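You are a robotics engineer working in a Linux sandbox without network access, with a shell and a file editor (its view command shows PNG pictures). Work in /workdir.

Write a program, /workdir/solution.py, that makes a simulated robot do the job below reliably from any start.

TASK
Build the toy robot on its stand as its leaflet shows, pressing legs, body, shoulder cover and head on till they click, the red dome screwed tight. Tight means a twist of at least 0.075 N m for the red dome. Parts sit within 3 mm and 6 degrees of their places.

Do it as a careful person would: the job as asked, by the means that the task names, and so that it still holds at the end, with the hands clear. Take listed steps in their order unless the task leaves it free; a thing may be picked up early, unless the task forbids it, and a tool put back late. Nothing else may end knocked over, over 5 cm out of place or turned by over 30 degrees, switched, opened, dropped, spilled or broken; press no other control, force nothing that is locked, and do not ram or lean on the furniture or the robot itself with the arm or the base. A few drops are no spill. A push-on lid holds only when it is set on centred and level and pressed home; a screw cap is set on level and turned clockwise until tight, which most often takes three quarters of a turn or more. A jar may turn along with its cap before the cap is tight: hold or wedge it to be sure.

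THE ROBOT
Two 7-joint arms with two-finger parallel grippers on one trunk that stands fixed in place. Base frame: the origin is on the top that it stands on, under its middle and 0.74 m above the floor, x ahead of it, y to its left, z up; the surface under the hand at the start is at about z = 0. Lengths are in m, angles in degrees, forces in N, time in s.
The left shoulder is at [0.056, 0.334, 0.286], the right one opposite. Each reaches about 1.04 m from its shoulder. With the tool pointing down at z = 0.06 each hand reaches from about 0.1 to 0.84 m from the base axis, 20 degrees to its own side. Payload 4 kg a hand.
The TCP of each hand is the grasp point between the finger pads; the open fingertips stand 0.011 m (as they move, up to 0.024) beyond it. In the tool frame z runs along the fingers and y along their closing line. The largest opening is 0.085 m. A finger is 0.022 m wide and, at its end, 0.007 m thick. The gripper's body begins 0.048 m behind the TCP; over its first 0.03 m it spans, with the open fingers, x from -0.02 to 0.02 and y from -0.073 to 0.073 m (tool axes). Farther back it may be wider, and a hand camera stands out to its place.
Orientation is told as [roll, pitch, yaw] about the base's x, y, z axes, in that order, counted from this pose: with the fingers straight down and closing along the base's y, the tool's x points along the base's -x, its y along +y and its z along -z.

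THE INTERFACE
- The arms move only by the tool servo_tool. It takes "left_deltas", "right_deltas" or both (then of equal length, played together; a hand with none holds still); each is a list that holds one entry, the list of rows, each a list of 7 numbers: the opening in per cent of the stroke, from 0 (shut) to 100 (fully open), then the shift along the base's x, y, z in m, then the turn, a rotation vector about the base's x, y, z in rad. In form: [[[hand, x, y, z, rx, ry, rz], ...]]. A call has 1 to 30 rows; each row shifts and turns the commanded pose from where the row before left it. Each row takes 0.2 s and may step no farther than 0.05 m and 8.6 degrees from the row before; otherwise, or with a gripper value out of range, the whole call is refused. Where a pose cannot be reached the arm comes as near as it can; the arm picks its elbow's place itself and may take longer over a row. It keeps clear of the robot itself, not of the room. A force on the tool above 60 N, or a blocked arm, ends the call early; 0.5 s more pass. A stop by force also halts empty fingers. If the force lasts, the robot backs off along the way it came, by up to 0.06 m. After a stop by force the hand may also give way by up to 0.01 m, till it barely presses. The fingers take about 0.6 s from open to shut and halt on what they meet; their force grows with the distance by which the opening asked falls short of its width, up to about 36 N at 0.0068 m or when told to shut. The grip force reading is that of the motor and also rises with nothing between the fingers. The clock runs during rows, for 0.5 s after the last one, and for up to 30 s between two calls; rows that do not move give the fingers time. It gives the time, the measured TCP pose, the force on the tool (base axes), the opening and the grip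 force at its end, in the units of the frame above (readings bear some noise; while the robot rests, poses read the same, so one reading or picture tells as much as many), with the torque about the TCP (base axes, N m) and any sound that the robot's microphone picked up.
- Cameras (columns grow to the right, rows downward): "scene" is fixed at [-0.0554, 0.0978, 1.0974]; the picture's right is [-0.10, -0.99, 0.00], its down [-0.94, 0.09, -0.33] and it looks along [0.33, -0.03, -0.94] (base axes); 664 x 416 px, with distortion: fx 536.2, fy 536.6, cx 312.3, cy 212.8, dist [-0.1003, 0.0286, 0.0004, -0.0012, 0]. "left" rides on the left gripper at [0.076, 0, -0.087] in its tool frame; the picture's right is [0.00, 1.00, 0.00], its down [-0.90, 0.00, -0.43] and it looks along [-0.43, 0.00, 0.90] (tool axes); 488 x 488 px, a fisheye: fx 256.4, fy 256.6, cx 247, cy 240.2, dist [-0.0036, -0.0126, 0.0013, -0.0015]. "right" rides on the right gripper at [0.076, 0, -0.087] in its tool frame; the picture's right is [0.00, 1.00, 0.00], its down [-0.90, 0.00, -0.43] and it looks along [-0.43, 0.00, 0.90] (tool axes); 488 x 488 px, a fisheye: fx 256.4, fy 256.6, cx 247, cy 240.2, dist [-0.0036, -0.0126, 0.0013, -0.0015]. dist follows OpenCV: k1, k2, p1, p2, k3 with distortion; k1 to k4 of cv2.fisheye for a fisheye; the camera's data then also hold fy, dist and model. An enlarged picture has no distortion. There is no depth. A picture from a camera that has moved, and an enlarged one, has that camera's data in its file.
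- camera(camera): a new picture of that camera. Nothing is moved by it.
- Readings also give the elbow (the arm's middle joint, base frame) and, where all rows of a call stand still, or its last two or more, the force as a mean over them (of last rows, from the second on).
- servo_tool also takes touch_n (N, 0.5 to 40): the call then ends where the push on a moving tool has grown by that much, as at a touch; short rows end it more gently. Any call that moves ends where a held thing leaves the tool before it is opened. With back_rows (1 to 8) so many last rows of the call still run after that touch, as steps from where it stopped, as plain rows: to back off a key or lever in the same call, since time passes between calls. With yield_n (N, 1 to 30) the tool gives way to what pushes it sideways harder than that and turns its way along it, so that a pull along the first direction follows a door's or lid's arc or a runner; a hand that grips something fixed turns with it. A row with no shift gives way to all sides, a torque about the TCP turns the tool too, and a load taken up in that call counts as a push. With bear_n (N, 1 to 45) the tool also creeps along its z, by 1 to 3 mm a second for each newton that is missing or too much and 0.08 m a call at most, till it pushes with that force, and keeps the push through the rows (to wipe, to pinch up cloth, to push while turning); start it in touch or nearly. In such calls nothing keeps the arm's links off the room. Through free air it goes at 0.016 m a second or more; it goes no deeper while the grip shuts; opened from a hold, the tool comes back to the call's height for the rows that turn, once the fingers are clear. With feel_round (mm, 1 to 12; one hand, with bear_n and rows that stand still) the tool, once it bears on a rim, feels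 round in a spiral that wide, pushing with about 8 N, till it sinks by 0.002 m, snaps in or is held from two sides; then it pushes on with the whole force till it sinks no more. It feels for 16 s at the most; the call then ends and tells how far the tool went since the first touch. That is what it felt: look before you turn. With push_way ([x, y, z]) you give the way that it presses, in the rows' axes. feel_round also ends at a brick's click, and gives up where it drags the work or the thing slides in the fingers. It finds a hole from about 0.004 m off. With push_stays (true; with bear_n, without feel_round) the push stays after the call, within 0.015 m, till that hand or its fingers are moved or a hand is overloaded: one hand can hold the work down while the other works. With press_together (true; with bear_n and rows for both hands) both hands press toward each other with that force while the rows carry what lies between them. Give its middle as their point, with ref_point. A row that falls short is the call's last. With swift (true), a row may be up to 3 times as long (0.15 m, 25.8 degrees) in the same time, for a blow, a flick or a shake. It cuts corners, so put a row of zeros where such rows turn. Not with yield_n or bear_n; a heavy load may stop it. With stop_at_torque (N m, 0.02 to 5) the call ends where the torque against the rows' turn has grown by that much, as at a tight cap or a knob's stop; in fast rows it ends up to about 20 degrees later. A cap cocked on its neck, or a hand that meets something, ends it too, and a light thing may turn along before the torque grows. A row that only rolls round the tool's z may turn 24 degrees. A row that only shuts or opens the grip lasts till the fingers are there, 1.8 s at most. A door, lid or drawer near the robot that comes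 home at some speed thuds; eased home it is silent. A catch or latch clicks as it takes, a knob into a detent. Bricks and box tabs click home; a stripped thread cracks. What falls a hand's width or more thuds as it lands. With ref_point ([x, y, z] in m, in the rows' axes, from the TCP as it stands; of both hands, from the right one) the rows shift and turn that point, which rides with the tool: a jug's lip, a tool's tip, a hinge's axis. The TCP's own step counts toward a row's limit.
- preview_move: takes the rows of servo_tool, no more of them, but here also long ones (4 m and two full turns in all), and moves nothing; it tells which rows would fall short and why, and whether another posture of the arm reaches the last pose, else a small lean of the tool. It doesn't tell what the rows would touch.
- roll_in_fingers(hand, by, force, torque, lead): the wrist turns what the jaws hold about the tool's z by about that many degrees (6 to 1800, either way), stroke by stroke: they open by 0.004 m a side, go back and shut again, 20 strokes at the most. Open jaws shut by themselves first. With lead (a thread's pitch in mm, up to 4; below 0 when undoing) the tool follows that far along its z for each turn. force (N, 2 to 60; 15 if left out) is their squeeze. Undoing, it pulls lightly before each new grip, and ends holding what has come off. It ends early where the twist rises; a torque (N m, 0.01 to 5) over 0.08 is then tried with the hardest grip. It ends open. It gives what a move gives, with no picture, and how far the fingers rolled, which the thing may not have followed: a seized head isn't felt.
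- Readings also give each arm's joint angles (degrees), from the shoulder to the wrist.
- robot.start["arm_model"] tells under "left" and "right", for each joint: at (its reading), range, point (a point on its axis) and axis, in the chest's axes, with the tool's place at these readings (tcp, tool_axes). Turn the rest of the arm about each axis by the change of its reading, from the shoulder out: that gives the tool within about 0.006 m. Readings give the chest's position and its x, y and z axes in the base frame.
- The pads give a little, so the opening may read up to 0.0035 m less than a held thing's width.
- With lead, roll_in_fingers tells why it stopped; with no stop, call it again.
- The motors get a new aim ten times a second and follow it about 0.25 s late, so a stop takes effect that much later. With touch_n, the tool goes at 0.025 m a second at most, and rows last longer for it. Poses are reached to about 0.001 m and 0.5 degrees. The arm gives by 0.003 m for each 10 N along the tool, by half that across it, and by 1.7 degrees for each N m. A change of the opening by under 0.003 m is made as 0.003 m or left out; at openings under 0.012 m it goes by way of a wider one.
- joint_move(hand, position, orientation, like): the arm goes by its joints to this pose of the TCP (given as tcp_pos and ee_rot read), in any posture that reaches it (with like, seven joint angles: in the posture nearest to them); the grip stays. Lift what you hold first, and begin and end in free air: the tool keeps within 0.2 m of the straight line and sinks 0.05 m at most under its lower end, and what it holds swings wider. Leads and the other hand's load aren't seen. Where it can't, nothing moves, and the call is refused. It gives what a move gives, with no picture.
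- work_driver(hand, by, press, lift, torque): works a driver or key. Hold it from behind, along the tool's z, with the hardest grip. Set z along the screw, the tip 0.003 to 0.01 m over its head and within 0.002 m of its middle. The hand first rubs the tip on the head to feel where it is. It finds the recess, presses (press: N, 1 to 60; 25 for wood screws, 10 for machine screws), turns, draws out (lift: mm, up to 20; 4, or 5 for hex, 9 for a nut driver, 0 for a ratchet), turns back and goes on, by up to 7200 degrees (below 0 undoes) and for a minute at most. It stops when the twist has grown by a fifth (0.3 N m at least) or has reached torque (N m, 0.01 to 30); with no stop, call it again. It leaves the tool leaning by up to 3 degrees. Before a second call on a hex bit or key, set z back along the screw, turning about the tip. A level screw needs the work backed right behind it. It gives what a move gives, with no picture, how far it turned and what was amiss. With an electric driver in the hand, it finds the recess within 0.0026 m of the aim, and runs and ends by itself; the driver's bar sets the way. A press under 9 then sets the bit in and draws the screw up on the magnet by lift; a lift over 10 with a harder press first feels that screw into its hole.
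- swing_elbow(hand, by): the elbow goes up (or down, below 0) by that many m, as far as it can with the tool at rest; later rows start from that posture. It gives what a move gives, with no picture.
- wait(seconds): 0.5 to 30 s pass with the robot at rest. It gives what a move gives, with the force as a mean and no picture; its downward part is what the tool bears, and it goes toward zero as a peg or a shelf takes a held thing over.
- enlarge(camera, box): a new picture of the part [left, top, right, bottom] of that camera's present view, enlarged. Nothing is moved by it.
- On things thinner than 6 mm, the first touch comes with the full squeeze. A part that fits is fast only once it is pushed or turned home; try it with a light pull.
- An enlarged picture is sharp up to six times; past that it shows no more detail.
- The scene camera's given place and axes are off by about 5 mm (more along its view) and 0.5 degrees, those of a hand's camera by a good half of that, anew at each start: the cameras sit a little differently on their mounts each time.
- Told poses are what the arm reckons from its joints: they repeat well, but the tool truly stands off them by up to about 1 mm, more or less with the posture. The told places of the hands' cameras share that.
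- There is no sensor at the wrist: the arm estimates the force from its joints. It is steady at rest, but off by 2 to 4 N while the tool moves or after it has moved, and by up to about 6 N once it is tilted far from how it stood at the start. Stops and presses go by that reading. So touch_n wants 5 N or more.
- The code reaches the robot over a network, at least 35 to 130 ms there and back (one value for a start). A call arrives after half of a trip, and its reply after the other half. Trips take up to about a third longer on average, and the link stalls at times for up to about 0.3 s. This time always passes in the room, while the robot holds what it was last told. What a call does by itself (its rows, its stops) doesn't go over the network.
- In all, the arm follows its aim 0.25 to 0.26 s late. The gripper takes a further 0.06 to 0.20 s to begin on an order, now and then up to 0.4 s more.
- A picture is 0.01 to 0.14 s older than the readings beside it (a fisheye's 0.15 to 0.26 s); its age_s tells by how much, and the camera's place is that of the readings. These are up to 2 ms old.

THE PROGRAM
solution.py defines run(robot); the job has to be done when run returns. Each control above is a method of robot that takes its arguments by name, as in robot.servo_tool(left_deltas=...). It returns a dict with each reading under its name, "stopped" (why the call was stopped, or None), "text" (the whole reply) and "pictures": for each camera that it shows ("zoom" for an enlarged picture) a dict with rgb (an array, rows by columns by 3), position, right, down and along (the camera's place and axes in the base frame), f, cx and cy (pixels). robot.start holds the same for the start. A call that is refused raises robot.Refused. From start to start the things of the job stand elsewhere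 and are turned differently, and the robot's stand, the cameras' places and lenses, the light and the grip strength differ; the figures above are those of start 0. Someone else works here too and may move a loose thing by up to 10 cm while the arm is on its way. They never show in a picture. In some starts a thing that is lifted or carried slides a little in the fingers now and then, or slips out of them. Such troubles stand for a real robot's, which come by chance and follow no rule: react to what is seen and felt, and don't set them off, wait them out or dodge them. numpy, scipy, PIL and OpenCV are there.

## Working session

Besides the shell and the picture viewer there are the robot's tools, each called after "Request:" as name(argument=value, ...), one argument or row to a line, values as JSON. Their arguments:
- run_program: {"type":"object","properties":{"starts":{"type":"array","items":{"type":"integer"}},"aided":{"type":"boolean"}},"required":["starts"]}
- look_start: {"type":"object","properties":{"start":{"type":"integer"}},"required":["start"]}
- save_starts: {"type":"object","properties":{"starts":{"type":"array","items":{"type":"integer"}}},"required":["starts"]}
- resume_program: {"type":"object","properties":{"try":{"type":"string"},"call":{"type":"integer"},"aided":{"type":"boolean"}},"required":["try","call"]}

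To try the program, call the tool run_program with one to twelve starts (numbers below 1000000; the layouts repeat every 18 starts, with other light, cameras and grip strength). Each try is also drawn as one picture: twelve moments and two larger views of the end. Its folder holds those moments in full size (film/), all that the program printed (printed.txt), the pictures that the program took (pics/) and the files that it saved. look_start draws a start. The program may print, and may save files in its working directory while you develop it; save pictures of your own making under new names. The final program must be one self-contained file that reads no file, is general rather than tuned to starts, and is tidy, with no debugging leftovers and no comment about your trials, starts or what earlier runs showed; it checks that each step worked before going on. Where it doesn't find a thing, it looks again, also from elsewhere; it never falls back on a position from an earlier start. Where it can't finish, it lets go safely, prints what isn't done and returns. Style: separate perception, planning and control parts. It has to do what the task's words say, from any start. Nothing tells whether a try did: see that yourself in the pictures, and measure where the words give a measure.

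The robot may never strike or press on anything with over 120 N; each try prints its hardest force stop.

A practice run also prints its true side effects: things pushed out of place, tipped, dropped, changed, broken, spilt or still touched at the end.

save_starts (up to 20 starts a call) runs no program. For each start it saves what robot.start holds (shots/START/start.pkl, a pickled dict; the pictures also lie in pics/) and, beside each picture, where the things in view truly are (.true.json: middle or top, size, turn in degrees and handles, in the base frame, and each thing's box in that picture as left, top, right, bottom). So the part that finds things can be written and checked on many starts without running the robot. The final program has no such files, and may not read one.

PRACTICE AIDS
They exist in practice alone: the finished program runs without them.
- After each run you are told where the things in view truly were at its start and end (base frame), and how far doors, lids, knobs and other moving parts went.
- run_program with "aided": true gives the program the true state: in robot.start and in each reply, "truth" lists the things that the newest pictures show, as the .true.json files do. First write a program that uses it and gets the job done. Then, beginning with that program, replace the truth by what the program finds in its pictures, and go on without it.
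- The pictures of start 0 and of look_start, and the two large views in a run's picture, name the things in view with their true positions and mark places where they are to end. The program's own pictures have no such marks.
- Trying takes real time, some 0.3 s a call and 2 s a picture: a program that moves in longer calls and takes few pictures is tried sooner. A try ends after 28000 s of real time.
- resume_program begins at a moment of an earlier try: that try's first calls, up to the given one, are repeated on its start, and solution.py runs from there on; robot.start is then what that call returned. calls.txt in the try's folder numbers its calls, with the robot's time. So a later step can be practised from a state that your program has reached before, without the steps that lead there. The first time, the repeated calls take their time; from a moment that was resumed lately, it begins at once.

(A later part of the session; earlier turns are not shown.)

Request:
run_program(
  starts=[210,211,212,213,214,215,216,217,218],
  aided=true,
)

```text
start 210: the program ran to its end; ended at 2628 s after 1667 calls; force stops 0; side effects: none; picture: runs/042_start210/film.png
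truly, at the start (base frame, m): robot stand middle [0.362, 0.55, 0.009], turned -152.0 degrees; robot foot middle [0.284, 0.698, 0.021], turned -35.0 degrees; robot foot middle [0.184, 0.795, 0.017], turned -51.0 degrees; robot hip block middle [0.384, 0.712, 0.023], turned 109.0 degrees; green battery middle [0.46, 0.798, 0.025], turned 53.0 degrees; green battery middle [0.289, 0.754, 0.034], turned 116.0 degrees; robot chest panel middle [0.218, 0.956, 0.006], turned 26.0 degrees; robot arm middle [0.442, 0.16, 0.013], turned 126.0 degrees; robot arm middle [0.329, 0.276, 0.02], turned 53.0 degrees; robot collar middle [0.217, 0.269, 0.014], turned -111.0 degrees; robot antenna middle [0.41, 0.375, 0.037], turned -90.0 degrees; robot antenna middle [0.375, 0.305, 0.037], turned -90.0 degrees; robot leg middle [0.457, 0.714, 0.015], turned 0.0 degrees; robot leg middle [0.326, 0.797, 0.02], turned 18.0 degrees; robot body middle [0.458, 0.905, 0.033], turned 39.0 degrees; robot shoulder cover middle [0.199, 0.412, 0.028], turned 58.0 degrees
truly, at the end (base frame, m): robot stand middle [0.362, 0.55, 0.009], turned -152.0 degrees; robot foot middle [0.385, 0.561, 0.024], turned -153.0 degrees; robot foot middle [0.34, 0.538, 0.024], turned -152.0 degrees; robot hip block middle [0.366, 0.542, 0.09], turned 27.0 degrees; green battery middle [0.354, 0.527, 0.145], turned 91.0 degrees; green battery middle [0.385, 0.544, 0.145], turned 68.0 degrees; robot chest panel middle [0.349, 0.572, 0.129], turned -152.0 degrees; robot arm middle [0.413, 0.567, 0.117], turned 28.0 degrees; robot arm middle [0.318, 0.517, 0.117], turned -152.0 degrees; robot collar middle [0.366, 0.542, 0.181], turned -168.0 degrees; robot antenna middle [0.385, 0.552, 0.24], turned -160.0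 degrees; robot antenna middle [0.346, 0.533, 0.24], turned 155.0 degrees; robot leg middle [0.344, 0.531, 0.056], turned 117.0 degrees; robot leg middle [0.389, 0.554, 0.056], turned -62.0 degrees; robot body middle [0.364, 0.545, 0.129], turned -152.0 degrees; robot shoulder cover middle [0.366, 0.542, 0.177], turned -152.0 degrees
END cpu 206 foot(-0,1,-0 t0 y-1) foot(0,0,-0 t0 y0) leg(-0,0,-0 t0 y-1) leg(-1,1,-0 t0 y0) hip(0,1,-0 t0 y-1) body(1,0,-0 t0 y0) battery(0,2,-0 t0) battery(0,1,-0 t0) panel(1,1,-0 t2 y0) cover(0,1,-0 t0 y0) arm(2,1,-0 t2 y0) arm(-1,0,-0 t3 y0) collar(0,1,-0 t0) antenna(0,1,-0 t0) antenna(0,-1,-0 t0)

start 211: the program ran to its end; ended at 2969 s after 1884 calls; force stops 0; side effects: none; picture: runs/042_start211/film.png
truly, at the start (base frame, m): robot stand middle [0.285, 0.05, 0.009], turned -90.0 degrees; robot foot middle [0.253, 0.177, 0.021], turned -28.0 degrees; robot foot middle [0.223, 0.254, 0.021], turned 127.0 degrees; robot hip block middle [0.4, 0.158, 0.022], turned 116.0 degrees; green battery middle [0.344, 0.361, 0.034], turned 115.0 degrees; green battery middle [0.303, 0.187, 0.034], turned 14.0 degrees; robot chest panel middle [0.219, 0.458, 0.006], turned 56.0 degrees; robot arm middle [0.308, -0.215, 0.02], turned -126.0 degrees; robot arm middle [0.435, -0.322, 0.018], turned -42.0 degrees; robot collar middle [0.455, -0.214, 0.01], turned 21.0 degrees; robot antenna middle [0.41, -0.125, 0.037], turned -90.0 degrees; robot antenna middle [0.375, -0.195, 0.037], turned -90.0 degrees; robot leg middle [0.306, 0.268, 0.02], turned 60.0 degrees; robot leg middle [0.407, 0.275, 0.02], turned 127.0 degrees; robot body middle [0.447, 0.433, 0.033], turned 78.0 degrees; robot shoulder cover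 middle [0.244, -0.079, 0.03], turned 156.0 degrees
truly, at the end (base frame, m): robot stand middle [0.285, 0.05, 0.009], turned -90.0 degrees; robot foot middle [0.285, 0.025, 0.024], turned -90.0 degrees; robot foot middle [0.285, 0.075, 0.024], turned -90.0 degrees; robot hip block middle [0.293, 0.05, 0.09], turned 91.0 degrees; green battery middle [0.301, 0.033, 0.145], turned 131.0 degrees; green battery middle [0.299, 0.068, 0.145], turned 101.0 degrees; robot chest panel middle [0.258, 0.049, 0.129], turned -89.0 degrees; robot arm middle [0.294, -0.005, 0.117], turned -88.0 degrees; robot arm middle [0.291, 0.104, 0.117], turned 94.0 degrees; robot collar middle [0.292, 0.05, 0.181], turned 34.0 degrees; robot antenna middle [0.293, 0.028, 0.24], turned 175.0 degrees; robot antenna middle [0.293, 0.072, 0.24], turned 76.0 degrees; robot leg middle [0.293, 0.025, 0.056], turned 0.0 degrees; robot leg middle [0.293, 0.075, 0.056], turned 0.0 degrees; robot body middle [0.29, 0.05, 0.129], turned -89.0 degrees; robot shoulder cover middle [0.293, 0.05, 0.177], turned -89.0 degrees
Setback: the cover slid in the fingers
Setback: the cover slid in the fingers
Setback: the cover is no longer where it was
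Setback: the arm slipped out of the fingers
END cpu 253 foot(0,0,0 t0 y0) foot(0,-0,0 t0 y0) leg(0,-0,0 t0 y0) leg(0,-0,0 t0 y0) hip(0,-0,-0 t0 y1) body(0,-0,0 t0 y1) battery(-0,1,-0 t0) battery(-1,-1,-0 t0) panel(1,-0,0 t2 y1) cover(0,-0,-0 t0 y1) arm(-0,1,0 t2 y2) arm(1,-2,0 t1 y4) collar(0,-1,-0 t0) antenna(0,-0,-0 t1) antenna(-0,0,-0 t1)

start 212: the program ran to its end; ended at 2632 s after 1650 calls; force stops 0; side effects: none; picture: runs/042_start212/film.png
truly, at the start (base frame, m): robot stand middle [0.229, -0.01, 0.009], turned -24.0 degrees; robot foot middle [0.19, 0.109, 0.021], turned 96.0 degrees; robot foot middle [0.408, 0.327, 0.012], turned -175.0 degrees; robot hip block middle [0.395, 0.164, 0.022], turned -33.0 degrees; green battery middle [0.216, 0.224, 0.034], turned -38.0 degrees; green battery middle [0.173, 0.215, 0.034], turned 95.0 degrees; robot chest panel middle [0.229, 0.337, 0.019], turned 156.0 degrees; robot arm middle [0.188, -0.284, 0.02], turned 20.0 degrees; robot arm middle [0.34, -0.422, 0.011], turned 124.0 degrees; robot collar middle [0.289, -0.15, 0.014], turned 41.0 degrees; robot antenna middle [0.36, -0.175, 0.037], turned -90.0 degrees; robot antenna middle [0.325, -0.245, 0.037], turned -90.0 degrees; robot leg middle [0.296, 0.156, 0.02], turned -178.0 degrees; robot leg middle [0.413, 0.081, 0.011], turned -65.0 degrees; robot body middle [0.337, 0.292, 0.044], turned -89.0 degrees; robot shoulder cover middle [0.198, -0.146, 0.03], turned -1.0 degrees
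truly, at the end (base frame, m): robot stand middle [0.229, -0.01, 0.009], turned -24.0 degrees; robot foot middle [0.252, -0.02, 0.024], turned -23.0 degrees; robot foot middle [0.206, 0.0, 0.024], turned -24.0 degrees; robot hip block middle [0.232, -0.003, 0.09], turned -23.0 degrees; green battery middle [0.252, -0.003, 0.145], turned 136.0 degrees; green battery middle [0.22, 0.01, 0.145], turned -109.0 degrees; robot chest panel middle [0.219, -0.035, 0.129], turned -23.0 degrees; robot arm middle [0.283, -0.023, 0.117], turned -21.0 degrees; robot arm middle [0.183, 0.018, 0.117], turned 157.0 degrees; robot collar middle [0.233, -0.002, 0.181], turned 45.0 degrees; robot antenna middle [0.213, 0.006, 0.24], turned 49.0 degrees; robot antenna middle [0.252, -0.012, 0.24], turned -76.0 degrees; robot leg middle [0.209, 0.008, 0.056], turned -24.0 degrees; robot leg middle [0.255, -0.013, 0.056], turned 67.0 degrees; robot body middle [0.231, -0.005, 0.129], turned -23.0 degrees; robot shoulder cover middle [0.232, -0.003, 0.177], turned -23.0 degrees
END cpu 203 foot(0,0,-0 t0 y1) foot(-0,-0,-0 t0 y0) leg(-1,0,-0 t0 y0) leg(-0,-0,-0 t0 y1) hip(-0,-0,-0 t0 y1) body(-0,0,-0 t0 y1) battery(1,1,-0 t0) battery(1,-0,-0 t0) panel(1,-0,-0 t2 y1) cover(-0,-0,-0 t0 y1) arm(-1,2,-0 t2 y3) arm(2,-1,-0 t3 y1) collar(0,1,-0 t0) antenna(1,0,-0 t0) antenna(0,-0,-0 t0)

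start 213: the program ran to its end; ended at 2353 s after 1596 calls; force stops 0; side effects: none; picture: runs/042_start213/film.png
truly, at the start (base frame, m): robot stand middle [0.227, 0.537, 0.009], turned 12.0 degrees; robot foot middle [0.172, 0.707, 0.012], turned 63.0 degrees; robot foot middle [0.272, 0.763, 0.021], turned 40.0 degrees; robot hip block middle [0.45, 0.675, 0.02], turned -83.0 degrees; green battery middle [0.288, 0.819, 0.034], turned 153.0 degrees; green battery middle [0.3, 0.886, 0.034], turned -67.0 degrees; robot chest panel middle [0.158, 0.893, 0.009], turned -29.0 degrees; robot arm middle [0.277, 0.302, 0.02], turned -22.0 degrees; robot arm middle [0.415, 0.264, 0.02], turned 93.0 degrees; robot collar middle [0.199, 0.18, 0.005], turned -101.0 degrees; robot antenna middle [0.423, 0.382, 0.037], turned -89.0 degrees; robot antenna middle [0.389, 0.311, 0.037], turned -89.0 degrees; robot leg middle [0.334, 0.703, 0.042], turned -90.0 degrees; robot leg middle [0.21, 0.82, 0.02], turned 175.0 degrees; robot body middle [0.448, 0.879, 0.034], turned -60.0 degrees; robot shoulder cover middle [0.228, 0.392, 0.03], turned 93.0 degrees
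truly, at the end (base frame, m): robot stand middle [0.227, 0.537, 0.009], turned 12.0 degrees; robot foot middle [0.203, 0.533, 0.024], turned 12.0 degrees; robot foot middle [0.252, 0.542, 0.024], turned 12.0 degrees; robot hip block middle [0.226, 0.546, 0.09], turned -169.0 degrees; green battery middle [0.241, 0.556, 0.145], turned -69.0 degrees; green battery middle [0.207, 0.549, 0.145], turned -141.0 degrees; robot chest panel middle [0.233, 0.512, 0.129], turned 11.0 degrees; robot arm middle [0.279, 0.556, 0.117], turned 11.0 degrees; robot arm middle [0.173, 0.535, 0.117], turned -169.0 degrees; robot collar middle [0.225, 0.546, 0.181], turned 19.0 degrees; robot antenna middle [0.247, 0.55, 0.24], turned 31.0 degrees; robot antenna middle [0.204, 0.542, 0.24], turned 68.0 degrees; robot leg middle [0.251, 0.55, 0.056], turned -79.0 degrees; robot leg middle [0.201, 0.541, 0.056], turned 101.0 degrees; robot body middle [0.226, 0.543, 0.129], turned 11.0 degrees; robot shoulder cover middle [0.226, 0.546, 0.177], turned 11.0 degrees
END cpu 182 foot(1,1,0 t0 y0) foot(0,-0,0 t0 y0) leg(1,-0,0 t0 y-1) leg(0,1,0 t0 y-1) hip(1,1,0 t0 y-1) body(0,1,0 t0 y-1) battery(0,1,0 t0) battery(0,1,0 t0) panel(1,1,0 t2 y-1) cover(1,1,0 t0 y-1) arm(-0,-0,0 t3 y-1) arm(2,1,0 t3 y-1) collar(-0,1,0 t0) antenna(1,1,0 t0) antenna(0,2,0 t0)

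start 214: the program ran to its end; ended at 3493 s after 2247 calls; force stops 0; side effects: none; picture: runs/042_start214/film.png
truly, at the start (base frame, m): robot stand middle [0.299, 0.517, 0.009], turned 171.0 degrees; robot foot middle [0.142, 0.648, 0.018], turned 54.0 degrees; robot foot middle [0.214, 0.744, 0.021], turned -72.0 degrees; robot hip block middle [0.387, 0.674, 0.023], turned 16.0 degrees; green battery middle [0.346, 0.735, 0.034], turned -156.0 degrees; green battery middle [0.414, 0.789, 0.025], turned 160.0 degrees; robot chest panel middle [0.107, 0.829, 0.009], turned -117.0 degrees; robot arm middle [0.172, 0.231, 0.017], turned -66.0 degrees; robot arm middle [0.285, 0.321, 0.02], turned 137.0 degrees; robot collar middle [0.136, 0.137, 0.005], turned -169.0 degrees; robot antenna middle [0.373, 0.323, 0.037], turned -91.0 degrees; robot antenna middle [0.337, 0.253, 0.037], turned -91.0 degrees; robot leg middle [0.313, 0.642, 0.02], turned -70.0 degrees; robot leg middle [0.274, 0.77, 0.02], turned 0.0 degrees; robot body middle [0.392, 0.901, 0.029], turned 153.0 degrees; robot shoulder cover middle [0.203, 0.359, 0.03], turned -61.0 degrees
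truly, at the end (base frame, m): robot stand middle [0.299, 0.517, 0.009], turned 171.0 degrees; robot foot middle [0.274, 0.521, 0.024], turned 171.0 degrees; robot foot middle [0.324, 0.513, 0.024], turned 171.0 degrees; robot hip block middle [0.297, 0.509, 0.09], turned 172.0 degrees; green battery middle [0.314, 0.5, 0.145], turned -57.0 degrees; green battery middle [0.279, 0.504, 0.145], turned 124.0 degrees; robot chest panel middle [0.301, 0.543, 0.129], turned 172.0 degrees; robot arm middle [0.243, 0.516, 0.117], turned 175.0 degrees; robot arm middle [0.351, 0.502, 0.117], turned -4.0 degrees; robot collar middle [0.297, 0.51, 0.181], turned -23.0 degrees; robot antenna middle [0.276, 0.512, 0.24], turned -12.0 degrees; robot antenna middle [0.318, 0.506, 0.24], turned -72.0 degrees; robot leg middle [0.322, 0.505, 0.056], turned 81.0 degrees; robot leg middle [0.273, 0.513, 0.056], turned 81.0 degrees; robot body middle [0.297, 0.512, 0.129], turned 172.0 degrees; robot shoulder cover middle [0.297, 0.509, 0.177], turned 172.0 degrees
Setback: the hip slid in the fingers
Setback: the arm slid in the fingers
Setback: the arm slipped out of the fingers
Setback: the arm does not go in
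Setback: the head slid in the fingers
Setback: the antenna is no longer where it was
END cpu 267 foot(0,-0,0 t0 y0) foot(-0,0,0 t0 y0) leg(0,0,0 t0 y0) leg(0,0,0 t0 y0) hip(1,0,-0 t0 y1) body(1,0,0 t0 y1) battery(0,-1,-0 t0) battery(0,1,-0 t0) panel(2,1,0 t2 y1) cover(1,0,-0 t0 y1) arm(-0,2,0 t1 y4) arm(1,-1,0 t1 y5) collar(1,-1,-0 t0) antenna(0,1,-0 t1) antenna(1,-0,-0 t1)

start 215: the program ran to its end; ended at 2651 s after 1713 calls; force stops 0; side effects: none; picture: runs/042_start215/film.png
truly, at the start (base frame, m): robot stand middle [0.226, 0.021, 0.009], turned 96.0 degrees; robot foot middle [0.2, 0.145, 0.021], turned -90.0 degrees; robot foot middle [0.146, 0.201, 0.018], turned 108.0 degrees; robot hip block middle [0.323, 0.219, 0.023], turned -53.0 degrees; green battery middle [0.262, 0.279, 0.034], turned -15.0 degrees; green battery middle [0.206, 0.215, 0.034], turned -60.0 degrees; robot chest panel middle [0.236, 0.315, 0.018], turned 13.0 degrees; robot arm middle [0.249, -0.298, 0.02], turned -13.0 degrees; robot arm middle [0.262, -0.225, 0.02], turned -41.0 degrees; robot collar middle [0.342, -0.12, 0.014], turned -71.0 degrees; robot antenna middle [0.36, -0.175, 0.037], turned -90.0 degrees; robot antenna middle [0.325, -0.245, 0.037], turned -90.0 degrees; robot leg middle [0.136, 0.267, 0.012], turned -161.0 degrees; robot leg middle [0.408, 0.162, 0.011], turned -11.0 degrees; robot body middle [0.4, 0.337, 0.034], turned 126.0 degrees; robot shoulder cover middle [0.212, -0.11, 0.03], turned 111.0 degrees
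truly, at the end (base frame, m): robot stand middle [0.226, 0.021, 0.009], turned 96.0 degrees; robot foot middle [0.228, -0.004, 0.024], turned 96.0 degrees; robot foot middle [0.224, 0.046, 0.024], turned 96.0 degrees; robot hip block middle [0.217, 0.021, 0.09], turned -84.0 degrees; green battery middle [0.209, 0.038, 0.145], turned 138.0 degrees; green battery middle [0.212, 0.003, 0.145], turned -118.0 degrees; robot chest panel middle [0.252, 0.024, 0.129], turned 96.0 degrees; robot arm middle [0.211, 0.075, 0.117], turned 98.0 degrees; robot arm middle [0.223, -0.033, 0.117], turned -83.0 degrees; robot collar middle [0.217, 0.02, 0.181], turned -39.0 degrees; robot antenna middle [0.22, -0.001, 0.24], turned 87.0 degrees; robot antenna middle [0.215, 0.043, 0.24], turned 29.0 degrees; robot leg middle [0.216, 0.045, 0.056], turned 6.0 degrees; robot leg middle [0.22, -0.005, 0.056], turned 6.0 degrees; robot body middle [0.22, 0.021, 0.129], turned 96.0 degrees; robot shoulder cover middle [0.217, 0.021, 0.177], turned 96.0 degrees
END cpu 206 foot(-0,1,0 t0 y0) foot(0,-1,0 t0 y0) leg(-0,-1,0 t0 y0) leg(-0,1,0 t0 y0) hip(1,1,-0 t0 y0) body(1,1,0 t0 y0) battery(1,0,-0 t0) battery(1,1,-0 t0) panel(0,0,0 t2 y0) cover(1,1,-0 t0 y0) arm(0,1,0 t2 y2) arm(2,1,0 t2 y1) collar(-0,1,-0 t0) antenna(0,0,-0 t1) antenna(1,1,-0 t1)

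start 216: the program ran to its end; ended at 2737 s after 1758 calls; force stops 0; side effects: none; picture: runs/042_start216/film.png
truly, at the start (base frame, m): robot stand middle [0.259, 0.104, 0.009], turned -91.0 degrees; robot foot middle [0.194, 0.225, 0.018], turned -91.0 degrees; robot foot middle [0.305, 0.355, 0.021], turned 111.0 degrees; robot hip block middle [0.389, 0.227, 0.023], turned -87.0 degrees; green battery middle [0.464, 0.215, 0.025], turned -154.0 degrees; green battery middle [0.212, 0.322, 0.034], turned 119.0 degrees; robot chest panel middle [0.251, 0.517, 0.009], turned -172.0 degrees; robot arm middle [0.33, -0.204, 0.02], turned -85.0 degrees; robot arm middle [0.433, -0.328, 0.013], turned 111.0 degrees; robot collar middle [0.187, -0.258, 0.005], turned -131.0 degrees; robot antenna middle [0.418, -0.087, 0.037], turned -87.0 degrees; robot antenna middle [0.387, -0.159, 0.037], turned -87.0 degrees; robot leg middle [0.287, 0.299, 0.02], turned 11.0 degrees; robot leg middle [0.335, 0.5, 0.012], turned 62.0 degrees; robot body middle [0.453, 0.392, 0.03], turned -108.0 degrees; robot shoulder cover middle [0.189, -0.034, 0.025], turned -88.0 degrees
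truly, at the end (base frame, m): robot stand middle [0.259, 0.104, 0.009], turned -91.0 degrees; robot foot middle [0.258, 0.079, 0.024], turned -92.0 degrees; robot foot middle [0.26, 0.129, 0.024], turned -92.0 degrees; robot hip block middle [0.266, 0.103, 0.09], turned -92.0 degrees; green battery middle [0.273, 0.086, 0.145], turned 108.0 degrees; green battery middle [0.274, 0.12, 0.145], turned 170.0 degrees; robot chest panel middle [0.232, 0.104, 0.129], turned -92.0 degrees; robot arm middle [0.265, 0.049, 0.117], turned -91.0 degrees; robot arm middle [0.268, 0.157, 0.117], turned 88.0 degrees; robot antenna middle [0.267, 0.125, 0.24], turned 90.0 degrees; robot antenna middle [0.266, 0.082, 0.24], turned -84.0 degrees; robot leg middle [0.266, 0.078, 0.056], turned -2.0 degrees; robot leg middle [0.268, 0.129, 0.056], turned -3.0 degrees; robot body middle [0.263, 0.103, 0.129], turned -92.0 degrees; robot shoulder cover middle [0.266, 0.103, 0.177], turned -92.0 degrees; robot head middle [0.266, 0.103, 0.21], turned -92.0 degrees
Setback: the leg slid in the fingers
Setback: the body slid in the fingers
Setback: the arm slipped out of the fingers
Setback: there is no way to the arm
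END cpu 221 foot(0,-1,0 t0 y-1) foot(-0,1,0 t0 y-1) leg(1,-1,0 t0 y-1) leg(-0,1,0 t0 y-2) hip(1,-1,-0 t0 y-1) body(1,-1,0 t0 y-1) battery(0,-1,-0 t0) battery(1,-0,-0 t0) panel(0,-0,0 t2 y-1) cover(1,-1,-0 t0 y-1) arm(-0,-1,0 t2 y0) arm(2,0,0 t3 y-1) collar(2,-1,-0 t0) antenna(1,-0,-0 t1) antenna(0,-1,-0 t1)

start 217: the program ran to its end; ended at 2564 s after 1619 calls; force stops 0; side effects: none; picture: runs/042_start217/film.png
truly, at the start (base frame, m): robot stand middle [0.332, 0.549, 0.009], turned -120.0 degrees; robot foot middle [0.145, 0.7, 0.012], turned 40.0 degrees; robot foot middle [0.215, 0.779, 0.021], turned -31.0 degrees; robot hip block middle [0.336, 0.802, 0.023], turned 5.0 degrees; green battery middle [0.32, 0.849, 0.034], turned -143.0 degrees; green battery middle [0.466, 0.807, 0.007], turned -90.0 degrees; robot chest panel middle [0.173, 0.898, 0.009], turned 177.0 degrees; robot arm middle [0.485, 0.399, 0.025], turned -169.0 degrees; robot arm middle [0.281, 0.237, 0.02], turned -160.0 degrees; robot collar middle [0.307, 0.271, 0.014], turned 8.0 degrees; robot antenna middle [0.41, 0.375, 0.037], turned -90.0 degrees; robot antenna middle [0.375, 0.305, 0.037], turned -90.0 degrees; robot leg middle [0.282, 0.733, 0.02], turned 139.0 degrees; robot leg middle [0.467, 0.729, 0.011], turned -9.0 degrees; robot body middle [0.402, 0.899, 0.037], turned 8.0 degrees; robot shoulder cover middle [0.201, 0.395, 0.029], turned 7.0 degrees
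truly, at the end (base frame, m): robot stand middle [0.332, 0.549, 0.009], turned -120.0 degrees; robot foot middle [0.319, 0.528, 0.024], turned -120.0 degrees; robot foot middle [0.344, 0.571, 0.024], turned -120.0 degrees; robot hip block middle [0.338, 0.546, 0.09], turned 61.0 degrees; green battery middle [0.335, 0.528, 0.145], turned -46.0 degrees; robot chest panel middle [0.307, 0.562, 0.129], turned -119.0 degrees; robot arm middle [0.364, 0.593, 0.117], turned 61.0 degrees; robot arm middle [0.312, 0.499, 0.117], turned -119.0 degrees; robot collar middle [0.337, 0.547, 0.181], turned 114.0 degrees; robot antenna middle [0.355, 0.467, 0.005], turned 141.0 degrees; robot leg middle [0.326, 0.524, 0.056], turned -30.0 degrees; robot leg middle [0.351, 0.567, 0.056], turned 60.0 degrees; robot body middle [0.335, 0.547, 0.129], turned -119.0 degrees; robot shoulder cover middle [0.338, 0.546, 0.177], turned -120.0 degrees; robot head middle [0.338, 0.546, 0.21], turned -120.0 degrees; robot body parts board middle [0.325, 0.795, 0.013], turned -90.0 degrees
Setback: the battery slipped out of the fingers
Setback: the arm slid in the fingers
Setback: the antenna slipped out of the fingers
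Setback: no antenna was found that can be gripped
Setback: no antenna was found that can be gripped
Setback: no antenna was found that can be gripped
Setback: no antenna was found that can be gripped
Given up: the antenna could not be fitted
Not done: antenna
END cpu 232 foot(-0,-1,0 t0 y0) foot(-0,-1,0 t0 y0) leg(-0,-1,0 t0 y0) leg(-0,-1,0 t0 y0) hip(-0,-1,-0 t0 y1) body(0,-1,0 t0 y1) battery(-1,-2,-0 t0) battery(-1,-3,-0 t0) panel(1,-2,0 t2 y1) cover(-0,-1,-0 t0 y0) arm(1,-2,0 t3 y1) arm(-2,-0,0 t3 y1) collar(-1,-3,-0 t0) head(-0,-1,-0 t1 y0) antenna(-2,-2,-0 t1) antenna(38,53,-235 t86)

start 218: the program ran to its end; ended at 2612 s after 1731 calls; force stops 0; side effects: none; picture: runs/042_start218/film.png
truly, at the start (base frame, m): robot stand middle [0.325, 0.54, 0.009], turned -99.0 degrees; robot foot middle [0.096, 0.675, 0.012], turned 174.0 degrees; robot foot middle [0.189, 0.734, 0.017], turned -60.0 degrees; robot hip block middle [0.445, 0.732, 0.022], turned -115.0 degrees; green battery middle [0.457, 0.915, 0.025], turned 13.0 degrees; green battery middle [0.263, 0.765, 0.034], turned -32.0 degrees; robot chest panel middle [0.223, 0.966, 0.009], turned 12.0 degrees; robot arm middle [0.233, 0.175, 0.017], turned -37.0 degrees; robot arm middle [0.391, 0.166, 0.016], turned -146.0 degrees; robot collar middle [0.325, 0.327, 0.014], turned 172.0 degrees; robot antenna middle [0.41, 0.375, 0.037], turned -90.0 degrees; robot antenna middle [0.375, 0.305, 0.037], turned -90.0 degrees; robot leg middle [0.306, 0.734, 0.02], turned 125.0 degrees; robot leg middle [0.461, 0.857, 0.011], turned -78.0 degrees; robot body middle [0.392, 0.86, 0.044], turned -90.0 degrees; robot shoulder cover middle [0.25, 0.385, 0.03], turned -90.0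 degrees
truly, at the end (base frame, m): robot stand middle [0.325, 0.54, 0.009], turned -99.0 degrees; robot foot middle [0.321, 0.515, 0.024], turned -99.0 degrees; robot foot middle [0.33, 0.565, 0.024], turned -100.0 degrees; robot hip block middle [0.334, 0.538, 0.09], turned -100.0 degrees; green battery middle [0.338, 0.519, 0.145], turned 18.0 degrees; green battery middle [0.344, 0.554, 0.145], turned -126.0 degrees; robot chest panel middle [0.3, 0.543, 0.129], turned -100.0 degrees; robot arm middle [0.325, 0.485, 0.117], turned -99.0 degrees; robot arm middle [0.343, 0.591, 0.117], turned 80.0 degrees; robot collar middle [0.334, 0.538, 0.181], turned -25.0 degrees; robot antenna middle [0.337, 0.558, 0.24], turned 77.0 degrees; robot antenna middle [0.331, 0.517, 0.24], turned -105.0 degrees; robot leg middle [0.338, 0.563, 0.056], turned 80.0 degrees; robot leg middle [0.329, 0.514, 0.056], turned -9.0 degrees; robot body middle [0.331, 0.538, 0.129], turned -100.0 degrees; robot shoulder cover middle [0.334, 0.538, 0.177], turned -100.0 degrees
Setback: the body slid in the fingers
Setback: the panel slid in the fingers
END cpu 205 foot(0,-0,0 t0 y0) foot(-0,1,0 t0 y-1) leg(0,1,0 t0 y-1) leg(0,0,0 t0 y0) hip(1,1,-0 t0 y-1) body(1,1,0 t0 y-1) battery(1,1,-0 t0) battery(1,2,-0 t0) panel(1,1,0 t2 y-1) cover(1,1,-0 t0 y-1) arm(-1,1,0 t3 y0) arm(2,2,0 t3 y-1) collar(1,1,-0 t0) antenna(2,1,-0 t1) antenna(0,2,-0 t1)
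```

```bash
cd /workdir/runs; for f in 03[5-8]*/printed.txt 042*/printed.txt; do echo -n "$(dirname $f) "; grep END $f | grep -o "body([^)]*)\|arm([^)]*)\|head([^)]*)" | tr '\n' ' '; echo; done; cd ../dev; cat sm.sh seg.sh lg.sh
```

```text
035_start3 body(1,1,0 t0 y0) arm(-0,1,0 t2 y2) arm(2,0,0 t3 y0) 
035_start32 body(-1,-1,-0 t0 y0) arm(1,-2,-0 t3 y0) arm(-2,-1,-0 t2 y1) 
035_start35 body(-1,0,0 t0 y0) arm(-0,-0,0 t3 y0) arm(-2,0,0 t3 y0) 
035_start5 body(-0,-0,0 t0 y0) arm(1,-1,0 t1 y3) arm(0,1,0 t1 y4) 
035_start6 body(-1,0,0 t0 y2) arm(-2,2,0 t3 y2) arm(0,-2,0 t3 y2) 
035_start8 body(-1,-1,-0 t0 y1) arm(-3,0,-0 t3 y1) arm(-1,-1,-0 t3 y1) 
036_start108 
036_start109 
036_start110 
036_start112 body(-0,-1,0 t0 y1) arm(1,-2,0 t3 y1) arm(-1,0,0 t2 y1) 
036_start115 
036_start117 body(-1,1,0 t0 y0) arm(-0,1,0 t3 y0) arm(-2,1,0 t3 y0) 
036_start118 body(0,1,0 t0 y0) arm(1,0,0 t2 y2) arm(0,2,0 t1 y4) 
036_start121 body(0,-0,0 t0 y1) arm(-0,2,0 t1 y4) arm(1,-1,0 t3 y1) 
036_start123 body(0,1,0 t0 y-1) arm(-1,-0,0 t3 y-1) arm(2,1,0 t3 y-1) 
036_start124 
037_start108 body(-0,-0,0 t0 y0) arm(-1,-0,0 t3 y0) arm(1,0,0 t3 y0) 
037_start109 body(-0,-1,0 t0 y0) arm(1,-1,0 t3 y0) arm(-1,0,0 t3 y0) 
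037_start110 body(0,-1,0 t0 y0) arm(-1,-0,0 t2 y1) arm(1,-0,0 t2 y0) 
037_start115 body(-1,1,0 t0 y-1) arm(-2,0,0 t3 y0) arm(0,1,0 t3 y-1) 
037_start124 body(0,-1,0 t0 y1) arm(-1,1,0 t2 y1) arm(1,-1,0 t2 y2) 
037_start26 body(-1,0,-0 t0 y0) arm(-0,-0,-0 t3 y0) arm(-2,1,-0 t3 y0) 
037_start29 body(-0,-1,0 t0 y0) arm(-1,-1,0 t2 y1) arm(1,-2,0 t3 y0) 
037_start30 body(0,-1,-0 t0 y0) arm(-0,-1,-0 t1 y4) arm(-1,0,-0 t2 y1) 
038_start201 body(-1,0,0 t0 y0) arm(-2,-0,0 t3 y0) arm(-103,77,-101 t88 y-42) 
038_start202 body(-1,-1,0 t0 y0) arm(-2,-0,0 t3 y1) arm(1,-1,0 t3 y0) 
038_start203 body(-1,-0,0 t0 y1) arm(1,-1,0 t3 y1) arm(-1,1,0 t2 y2) 
038_start204 body(-1,0,0 t0 y0) arm(-2,0,0 t3 y0) arm(0,-0,0 t3 y0) 
038_start205 body(-0,-1,0 t0 y1) arm(-1,1,0 t3 y1) arm(1,-2,0 t3 y1) 
038_start206 body(0,1,-0 t0 y1) arm(1,-0,-0 t3 y1) arm(-1,2,-0 t3 y1) 
038_start207 body(1,-0,0 t0 y1) arm(-1,0,0 t2 y1) arm(2,-1,0 t3 y1) 
038_start208 body(-288,-52,-85 t0 y7) arm(204,-58,-97 t92 y-37) arm(314,50,-99 t99 y35) 
038_start209 body(1,-1,0 t0 y-1) arm(-1,-1,0 t2 y0) arm(2,0,0 t3 y-1) 
042_start210 body(1,0,-0 t0 y0) arm(2,1,-0 t2 y0) arm(-1,0,-0 t3 y0) 
042_start211 body(0,-0,0 t0 y1) arm(-0,1,0 t2 y2) arm(1,-2,0 t1 y4) 
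042_start212 body(-0,0,-0 t0 y1) arm(-1,2,-0 t2 y3) arm(2,-1,-0 t3 y1) 
042_start213 body(0,1,0 t0 y-1) arm(-0,-0,0 t3 y-1) arm(2,1,0 t3 y-1) 
042_start214 body(1,0,0 t0 y1) arm(-0,2,0 t1 y4) arm(1,-1,0 t1 y5) 
042_start215 body(1,1,0 t0 y0) arm(0,1,0 t2 y2) arm(2,1,0 t2 y1) 
042_start216 body(1,-1,0 t0 y-1) arm(-0,-1,0 t2 y0) arm(2,0,0 t3 y-1) 
042_start217 body(0,-1,0 t0 y1) arm(1,-2,0 t3 y1) arm(-2,-0,0 t3 y1) head(-0,-1,-0 t1 y0) 
042_start218 body(1,1,0 t0 y-1) arm(-1,1,0 t3 y0) arm(2,2,0 t3 y-1) 
#!/bin/bash
# sm.sh RUN : one line per handling
./lg.sh $1 | python3 -c "
import sys,re
out=''
for l in sys.stdin:
    m=re.match(r'\[(\d+) (\d+)s\] (.*)',l.strip())
    if not m: continue
    c,t,r=m.groups(); w=r.split(); sh=re.search(r'share (\S+)',r); sh=sh.group(1)[1:] if sh else ''
    if w[0]=='=====': out+=f'\n{c} {w[1]}:'
    elif w[0] in('examine','search','take','seated'): out+=' '+dict(examine='ex',search='SEARCH',take='tk',seated='ok')[w[0]]+sh
    elif w[0]=='hold':
        v=[float(x) for x in re.findall(r'-?\d+\.\d*',r)[:6]]
        if max(map(abs,v[:3]))>1.5 or max(map(abs,v[3:]))>3 or float('0'+sh)<0.35: out+=f' H({v[0]:.0f},{v[1]:.0f},{v[2]:.0f},r{v[4]:.0f}){sh}'
    elif w[0]=='placing': out+=' >'+w[1]
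    elif w[0]=='probe': out+='.'
    elif w[0] in('shoved','host') and w[-1] in ('moved',): out+='|'
    elif w[0]=='shoved': out+=' SHOVE'
    elif w[0]=='press': out+='p'
    elif w[0] in('SOUND',): out+=' '+w[1]
    elif w[0] in('STOPPED','Setback:','REFUSED','POSTURE','Given'): out+=' !'+(r[:60] if w[0] in('STOPPED','Setback:') else w[0])
print(out)"
seg () 
{ 
    ./lg.sh $1 | awk -v a=$2 -v b=$3 '{n=substr($1,2)+0; if(n>=a&&n<=b)print}' | cut -c1-150
}
seg "$@"
#!/bin/bash
# lg.sh RUN [from] [to]
d=$(ls -d /workdir/runs/*$1); f=$d/log.txt; [ -f $f ] || f=$d/printed.txt
sed 's/stopped in row [0-9]* ([a-z]* hand)://; s/truth-est/T/; s/  */ /g; s/\[ /[/g' $f | cut -c1-170 | sed -n "${2:-1},${3:-9999}p"
```

```bash
cd /workdir/runs/042_start217; ls | head -30 | tr '\n' ' '; grep -n "=====" log.txt | tail -12; awk '/===== antenna/{f=1} f' log.txt | grep -v "follow" | cut -c1-220 | head -90
```

```text
calls.txt film film.png log.txt pics printed.txt solution.py state_1044.pkl state_1108.pkl state_1154.pkl state_1225.pkl state_1287.pkl state_129.pkl state_1352.pkl state_1444.pkl state_1504.pkl state_1534.pkl state_1570.pkl state_1591.pkl state_1598.pkl state_1605.pkl state_219.pkl state_277.pkl state_340.pkl state_406.pkl state_465.pkl state_541.pkl state_600.pkl state_629.pkl state_645.pkl 289:[1108 1659s] ===== arm cpu 140 rss 382 now 303
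304:[1154 1735s] ===== arm cpu 148 rss 382 now 303
322:[1225 1833s] ===== collar cpu 154 rss 382 now 303
336:[1287 1930s] ===== head cpu 164 rss 382 now 303
356:[1352 2026s] ===== dome cpu 172 rss 382 now 304
377:[1444 2249s] ===== antenna cpu 179 rss 382 now 304
392:[1504 2337s] ===== antenna cpu 185 rss 382 now 304
400:[1534 2390s] ===== antenna cpu 190 rss 382 now 304
405:[1570 2452s] ===== antenna cpu 198 rss 382 now 304
409:[1591 2488s] ===== antenna cpu 208 rss 382 now 304
412:[1598 2504s] ===== antenna cpu 216 rss 382 now 304
415:[1605 2520s] ===== antenna cpu 224 rss 382 now 304
[1444 2249s] ===== antenna cpu 179 rss 382 now 304
[1453 2272s] examine antenna 162 2 [-0.73 -0.05  0.05] [   0.95   -1.08 -169.09] share 0.64 truth-est [ 1.01 -0.14 -0.28] tilt 0 yaw -90.0
[1464 2286s] take antenna 163 3 [-0.06 -0.74  0.17] [ 0.21 -0.07  0.  ] share 0.65 truth-est [ 1.07  0.59 -0.44] tilt 0 yaw -90.0 left tilt 15 w 12
[1469 2293s] gripped 0.012 0.012 [ 0.28 -0.47  0.32] [-0.11 -0.14 -0.21]
[1471 2294s] hold antenna 164 [0.16 0.88 0.11] [-0.  0.  0.] share 0.51 truth-est [ 0.39 -0.17 -0.3 ] tilt 1 yaw -90.0
[1475 2305s] placing head [349.11 564.71 214.74] drop 0 tilt 15
[1477 2306s] reimprint 49 72
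[1477 2306s] hold antenna 165 [ 0.13 -1.39  0.08] [-0.03 -0.21  0.01] share 0.42 truth-est [-0.09 -0.28 -0.5 ] tilt 1 yaw 46.0
[1485 2315s] host head 166 2 [-0.65  0.99  0.05] [-0.4  -0.15 -0.42] share 0.72
[1488 2318s] hold antenna 167 [ 0. -0.  0.] [0. 0. 0.] share 0.97 truth-est [ 0.41 -0.27  0.53] tilt 1 yaw 46.0
[1488 2318s] host head 168 3 [ 0.03 -0.   -0.01] [ 0.02  0.08 -0.01] share 0.74
[1492 2326s] probe [-0. -0.] [ 0.11  0.54 -1.09] entry 12.0 shown 0.74
[1504 2337s] seated antenna 169 3 [ 0.26  0.83 -0.23] [-0.83  0.6   0.02] share 0.59 truth-est [ 0.13 -0.56 -0.44] tilt 1 yaw 46.0
[1504 2337s] ===== antenna cpu 185 rss 382 now 304
[1513 2357s] examine antenna 170 2 [-0.74  0.31 -0.51] [ 0.43 -0.91 58.81] share 0.43 truth-est [ 1.04 -0.29  0.32] tilt 0 yaw -90.0
[1525 2375s] take antenna 171 3 [0.31 0.26 0.61] [-1.04  0.77 -0.01] share 0.64 truth-est [ 0.73 -0.55 -0.28] tilt 0 yaw -90.0 left tilt 14 w 12
[1530 2382s] gripped 0.012 0.012 [-0.36  0.1  -0.09] [-0.05  0.04 -0.38]
[1532 2383s] hold antenna 172 [-0.01 -0.62 -0.  ] [-0. -0.  0.] share 0.61 truth-est [ 0.09 -0.93 -0.29] tilt 1 yaw -90.0
[1534 2390s] SOUND thud
[1534 2390s] STOPPED stopped (left hand): the held thing left the tool; the commanded pose is now the measured one 0.0
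[1534 2390s] Setback: the antenna slipped out of the fingers
[1534 2390s] ===== antenna cpu 190 rss 382 now 304
[1541 2405s] examine toy 173 2 [-0.56 -0.05 -0.  ] [-0.   -0.    0.54] share 0.48
[1551 2424s] seated arm 174 2 [ 0.83  0.01 -0.95] [-0.37  0.07  0.14] share 0.64 truth-est [ 0.86 -0.36  0.09] tilt 3 yaw -119.0
[1561 2440s] seated arm 175 2 [-1.18 -0.86 -0.48] [0.03 0.27 0.48] share 0.70 truth-est [ 1.07 -0.69  0.14] tilt 3 yaw 61.0
[1570 2452s] seated antenna 176 2 [ 0.6  -0.62 -0.97] [ 0.05 -0.24 -0.26] share 0.61 truth-est [ 0.25 -0.06  0.53] tilt 1 yaw 46.0
[1570 2452s] ===== antenna cpu 198 rss 382 now 304
[1582 2469s] search antenna 177 2 [-27.4   58.35 -22.19] [ 56.11  96.14 121.81] share 0.46 truth-est [ 0.39 -0.49  1.18] tilt 86 yaw 141.0
[1591 2488s] examine antenna 178 2 [ 0.21 -0.3   1.48] [115.59 136.08  16.72] share 0.50 truth-est [ 0.17 -0.19 -0.3 ] tilt 86 yaw 141.0
[1591 2488s] Setback: no antenna was found that can be gripped
[1591 2488s] ===== antenna cpu 208 rss 382 now 304
[1598 2504s] examine antenna 179 2 [-0.23  0.23 -0.39] [114.51 136.43  12.64] share 0.53 truth-est [ 0.41 -0.42  0.08] tilt 86 yaw 141.0
[1598 2504s] Setback: no antenna was found that can be gripped
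[1598 2504s] ===== antenna cpu 216 rss 382 now 304
[1605 2520s] examine antenna 180 2 [0.11 0.03 0.05] [114.91 137.57  10.99] share 0.54 truth-est [ 0.3  -0.45  0.03] tilt 86 yaw 141.0
[1605 2520s] Setback: no antenna was found that can be gripped
[1605 2520s] ===== antenna cpu 224 rss 382 now 304
[1614 2551s] examine antenna 181 2 [-0.17  0.17  0.14] [114.91 137.9   10.84] share 0.53 truth-est [ 0.47 -0.62 -0.11] tilt 86 yaw 141.0
[1614 2551s] Setback: no antenna was found that can be gripped
[1614 2551s] Given up: the antenna could not be fitted
[1614 2551s] Not done: antenna
[1617 2564s] END cpu 232 foot(-0,-1,0 t0 y0) foot(-0,-1,0 t0 y0) leg(-0,-1,0 t0 y0) leg(-0,-1,0 t0 y0) hip(-0,-1,-0 t0 y1) body(0,-1,0 t0 y1) battery(-1,-2,-0 t0) battery(-1,-3,-0 t0) panel(1,-2,0 t2 y1) cover(-0,-1,-0 t
```

View /workdir/runs/042_start217/film.png

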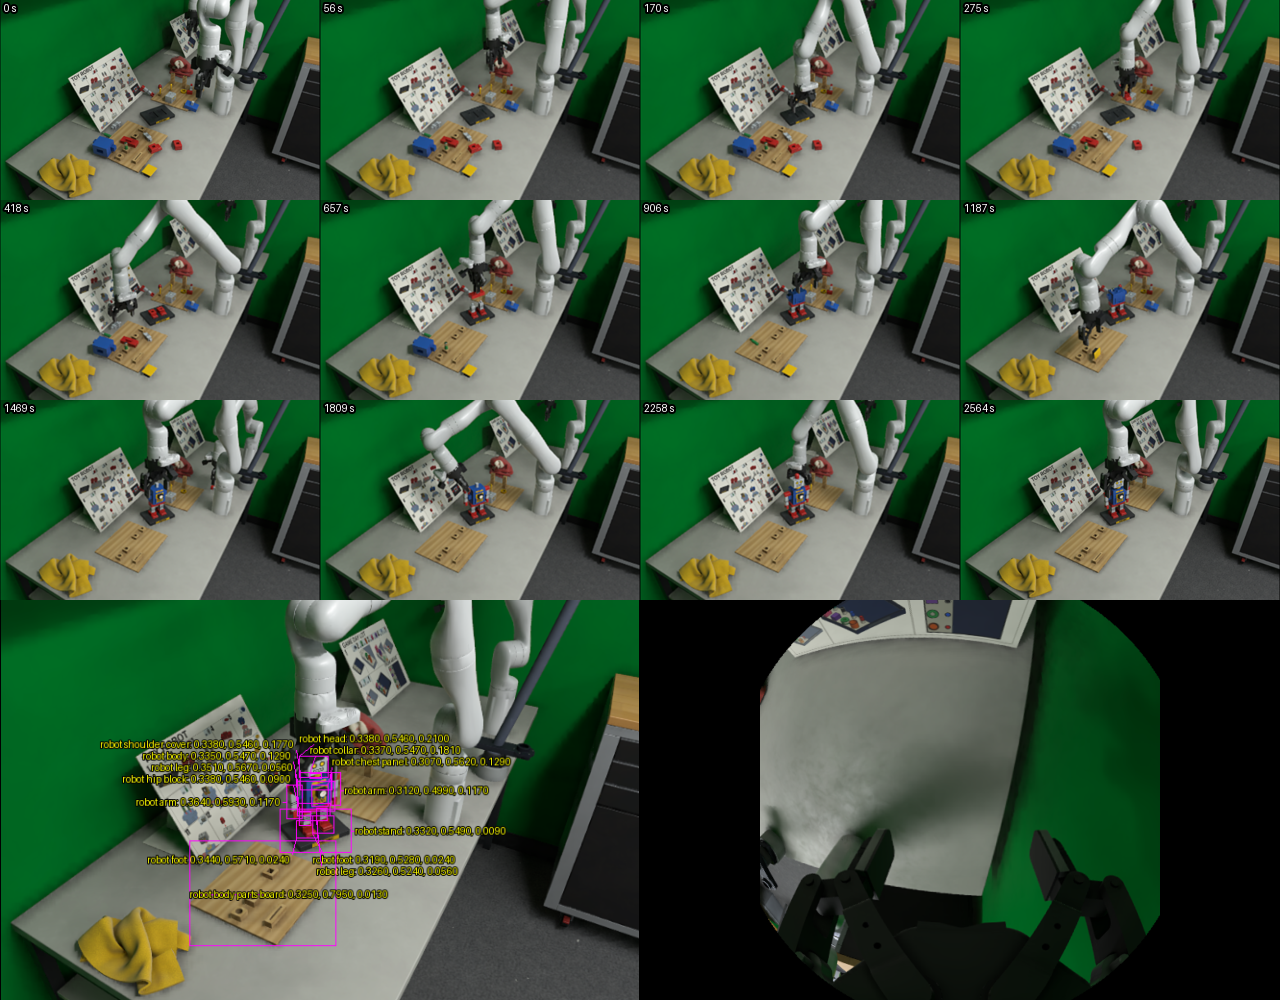

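```bash
cd /workdir/dev; cat t_diag.py t_drop2.py; python3 dv.py 042_start217 178,179 2 500; cat dv.py | head -8
```

```text
exec(open('/workdir/dev/t_fail.py').read().split("if __na"+"me__")[0])
chains={s:Chain(S0['arm_model'][s],S0['chest position']) for s in ('left','right')}; arms=[Arm(s,chains) for s in chains]
for f in sys.argv[1:] or sorted(glob.glob('/tmp/fail_*')):
    b,fi,part=load(f); kind=part.kind
    if part.middle[0]<0.02: continue
    joint=LEAFLET[kind]; seats=[x for x in seats_on(kind,joint,fi[joint.host]) if not x.taken(kind,b,part)]
    it=Itinerary(b,arms,part,seats,REGRASP); print(f,'stops',[(('H' if x.seat else 'T'),round(float(x.onward),1)) for x in it.stops])
    cl=b.clutter; b.clutter=NOTHING; noc=b.obstacles(part); b.clutter=cl
    sets={'all':it.obstacles,'nocloth':noc,'things':Boxes.join([ROOM,boxes_of(b.others(part))]),'noleaf':Boxes.join([ROOM,boxes_of([t for t in b.others(part) if t.kind!='leaflet'])]),'room':ROOM}
    for k,o in sets.items():
        s0=Berth(part.shape,part.pose,o,[None]); s1=Berth(part.shape,part.pose,o,arms); tot=s1.costs[:,0]+(it.grasps.flaws[:,None]+it.remaining)[:,None]
        print('  ',k,np.isfinite(s0.costs).sum(),np.isfinite(s1.costs).sum((1,2,3,4)),tot.min((1,2,3)).round(1),end=';')
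    e0=Arm.entrance; log=[]
    def ent(self,tool,shifts,hand,obstacles,near):
        q=e0(self,tool,shifts,hand,obstacles,near)
        ways=np.concatenate([shifted(tool,np.linspace(0,1,8)[1:,None]*sh) for sh in shifts])
        log.append(f"{self.side[0]}{tool[:3,3].round(2)}t{slant(-tool[:3,2]):.0f}{'ok' if q is not None else 'gap%.0f'%(1000*hand.at(ways).gap(Boxes.join([obstacles,self.partner,self.chain.column]),0.002).min())}"); return q
    Arm.entrance=ent; p=it.pick(part.pose,dict(PARKING),'left'); Arm.entrance=e0
    print('\n  ',bool(p),len(log),*log[:4],'...',*log[-2:])
exec(open('/workdir/dev/t_drop.py').read().split("if __na"+"me__")[0])
runs=[f'035_start{k}' for k in (3,32,35,5,6,8)]
for seed in map(int,sys.argv[1].split(',')):
    r,n,b,fi,part=sample(seed,runs); kind=part.kind; joint=LEAFLET[kind]
    seats=[x for x in seats_on(kind,joint,fi[joint.host]) if not x.taken(kind,b,part)]
    it=Itinerary(b,arms,part,seats,REGRASP); print(seed,kind,part.middle.round(2),'stops',[(('H' if x.seat else 'T%.0f'%slant(x.poses[0,0][:3,2])),round(float(x.onward),1)) for x in it.stops])
    cl=b.clutter; b.clutter=NOTHING; noc=b.obstacles(part); b.clutter=cl
    sets={'all':it.obstacles,'nocloth':noc,'things':Boxes.join([ROOM,boxes_of(b.others(part))]),'noleaf':Boxes.join([ROOM,boxes_of([t for t in b.others(part) if t.kind!='leaflet'])]),'room':ROOM}
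    for k,o in sets.items():
        s0=Berth(part.shape,part.pose,o,[None]); s1=Berth(part.shape,part.pose,o,arms); tot=s1.costs[:,0]+(it.grasps.flaws[:,None]+it.remaining)[:,None]
        print('  ',k,np.isfinite(s0.costs).sum(),np.isfinite(s1.costs).sum((1,2,3,4)),tot.min((1,2,3)).round(1),end=';')
    e0=Arm.entrance; log=[]
    def ent(self,tool,shifts,hand,obstacles,near):
        q=e0(self,tool,shifts,hand,obstacles,near)
        ways=np.concatenate([shifted(tool,np.linspace(0,1,8)[1:,None]*sh) for sh in shifts])
        log.append(f"{self.side[0]}{tool[:3,3].round(2)}t{slant(-tool[:3,2]):.0f}{'ok' if q is not None else 'gap%.0f'%(1000*hand.at(ways).gap(Boxes.join([obstacles,self.partner,self.chain.column]),0.002).min())}"); return q
    Arm.entrance=ent; p=it.pick(part.pose,dict(PARKING),'left'); Arm.entrance=e0
    print('\n  ',bool(p),len(log),*log[:4],'...',*log[-2:],flush=True)
import os; os.environ['OMP_NUM_THREADS']=os.environ['OPENBLAS_NUM_THREADS']='1'
exec(open('/workdir/dev/devfit.py').read()); cv2.setNumThreads(1)
import glob
S0=pickle.load(open('/workdir/shots/0/start.pkl','rb'))
chains={s:Chain(S0['arm_model'][s],S0['chest position']) for s in ('left','right')}; arms=[Arm(s,chains) for s in chains]
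def rundir(r): return sorted(glob.glob(f'/workdir/runs/*{r}'))[-1]
def state(r,n=None):
    fs=sorted(glob.glob(rundir(r)+'/state_*.pkl'),key=lambda f:int(f.split('_')[-1][:-4])); s=pickle.load(open(fs[n] if n is not None and n<20 else fs[-1] if n is None else rundir(r)+f'/state_{n}.pkl','rb'))
```

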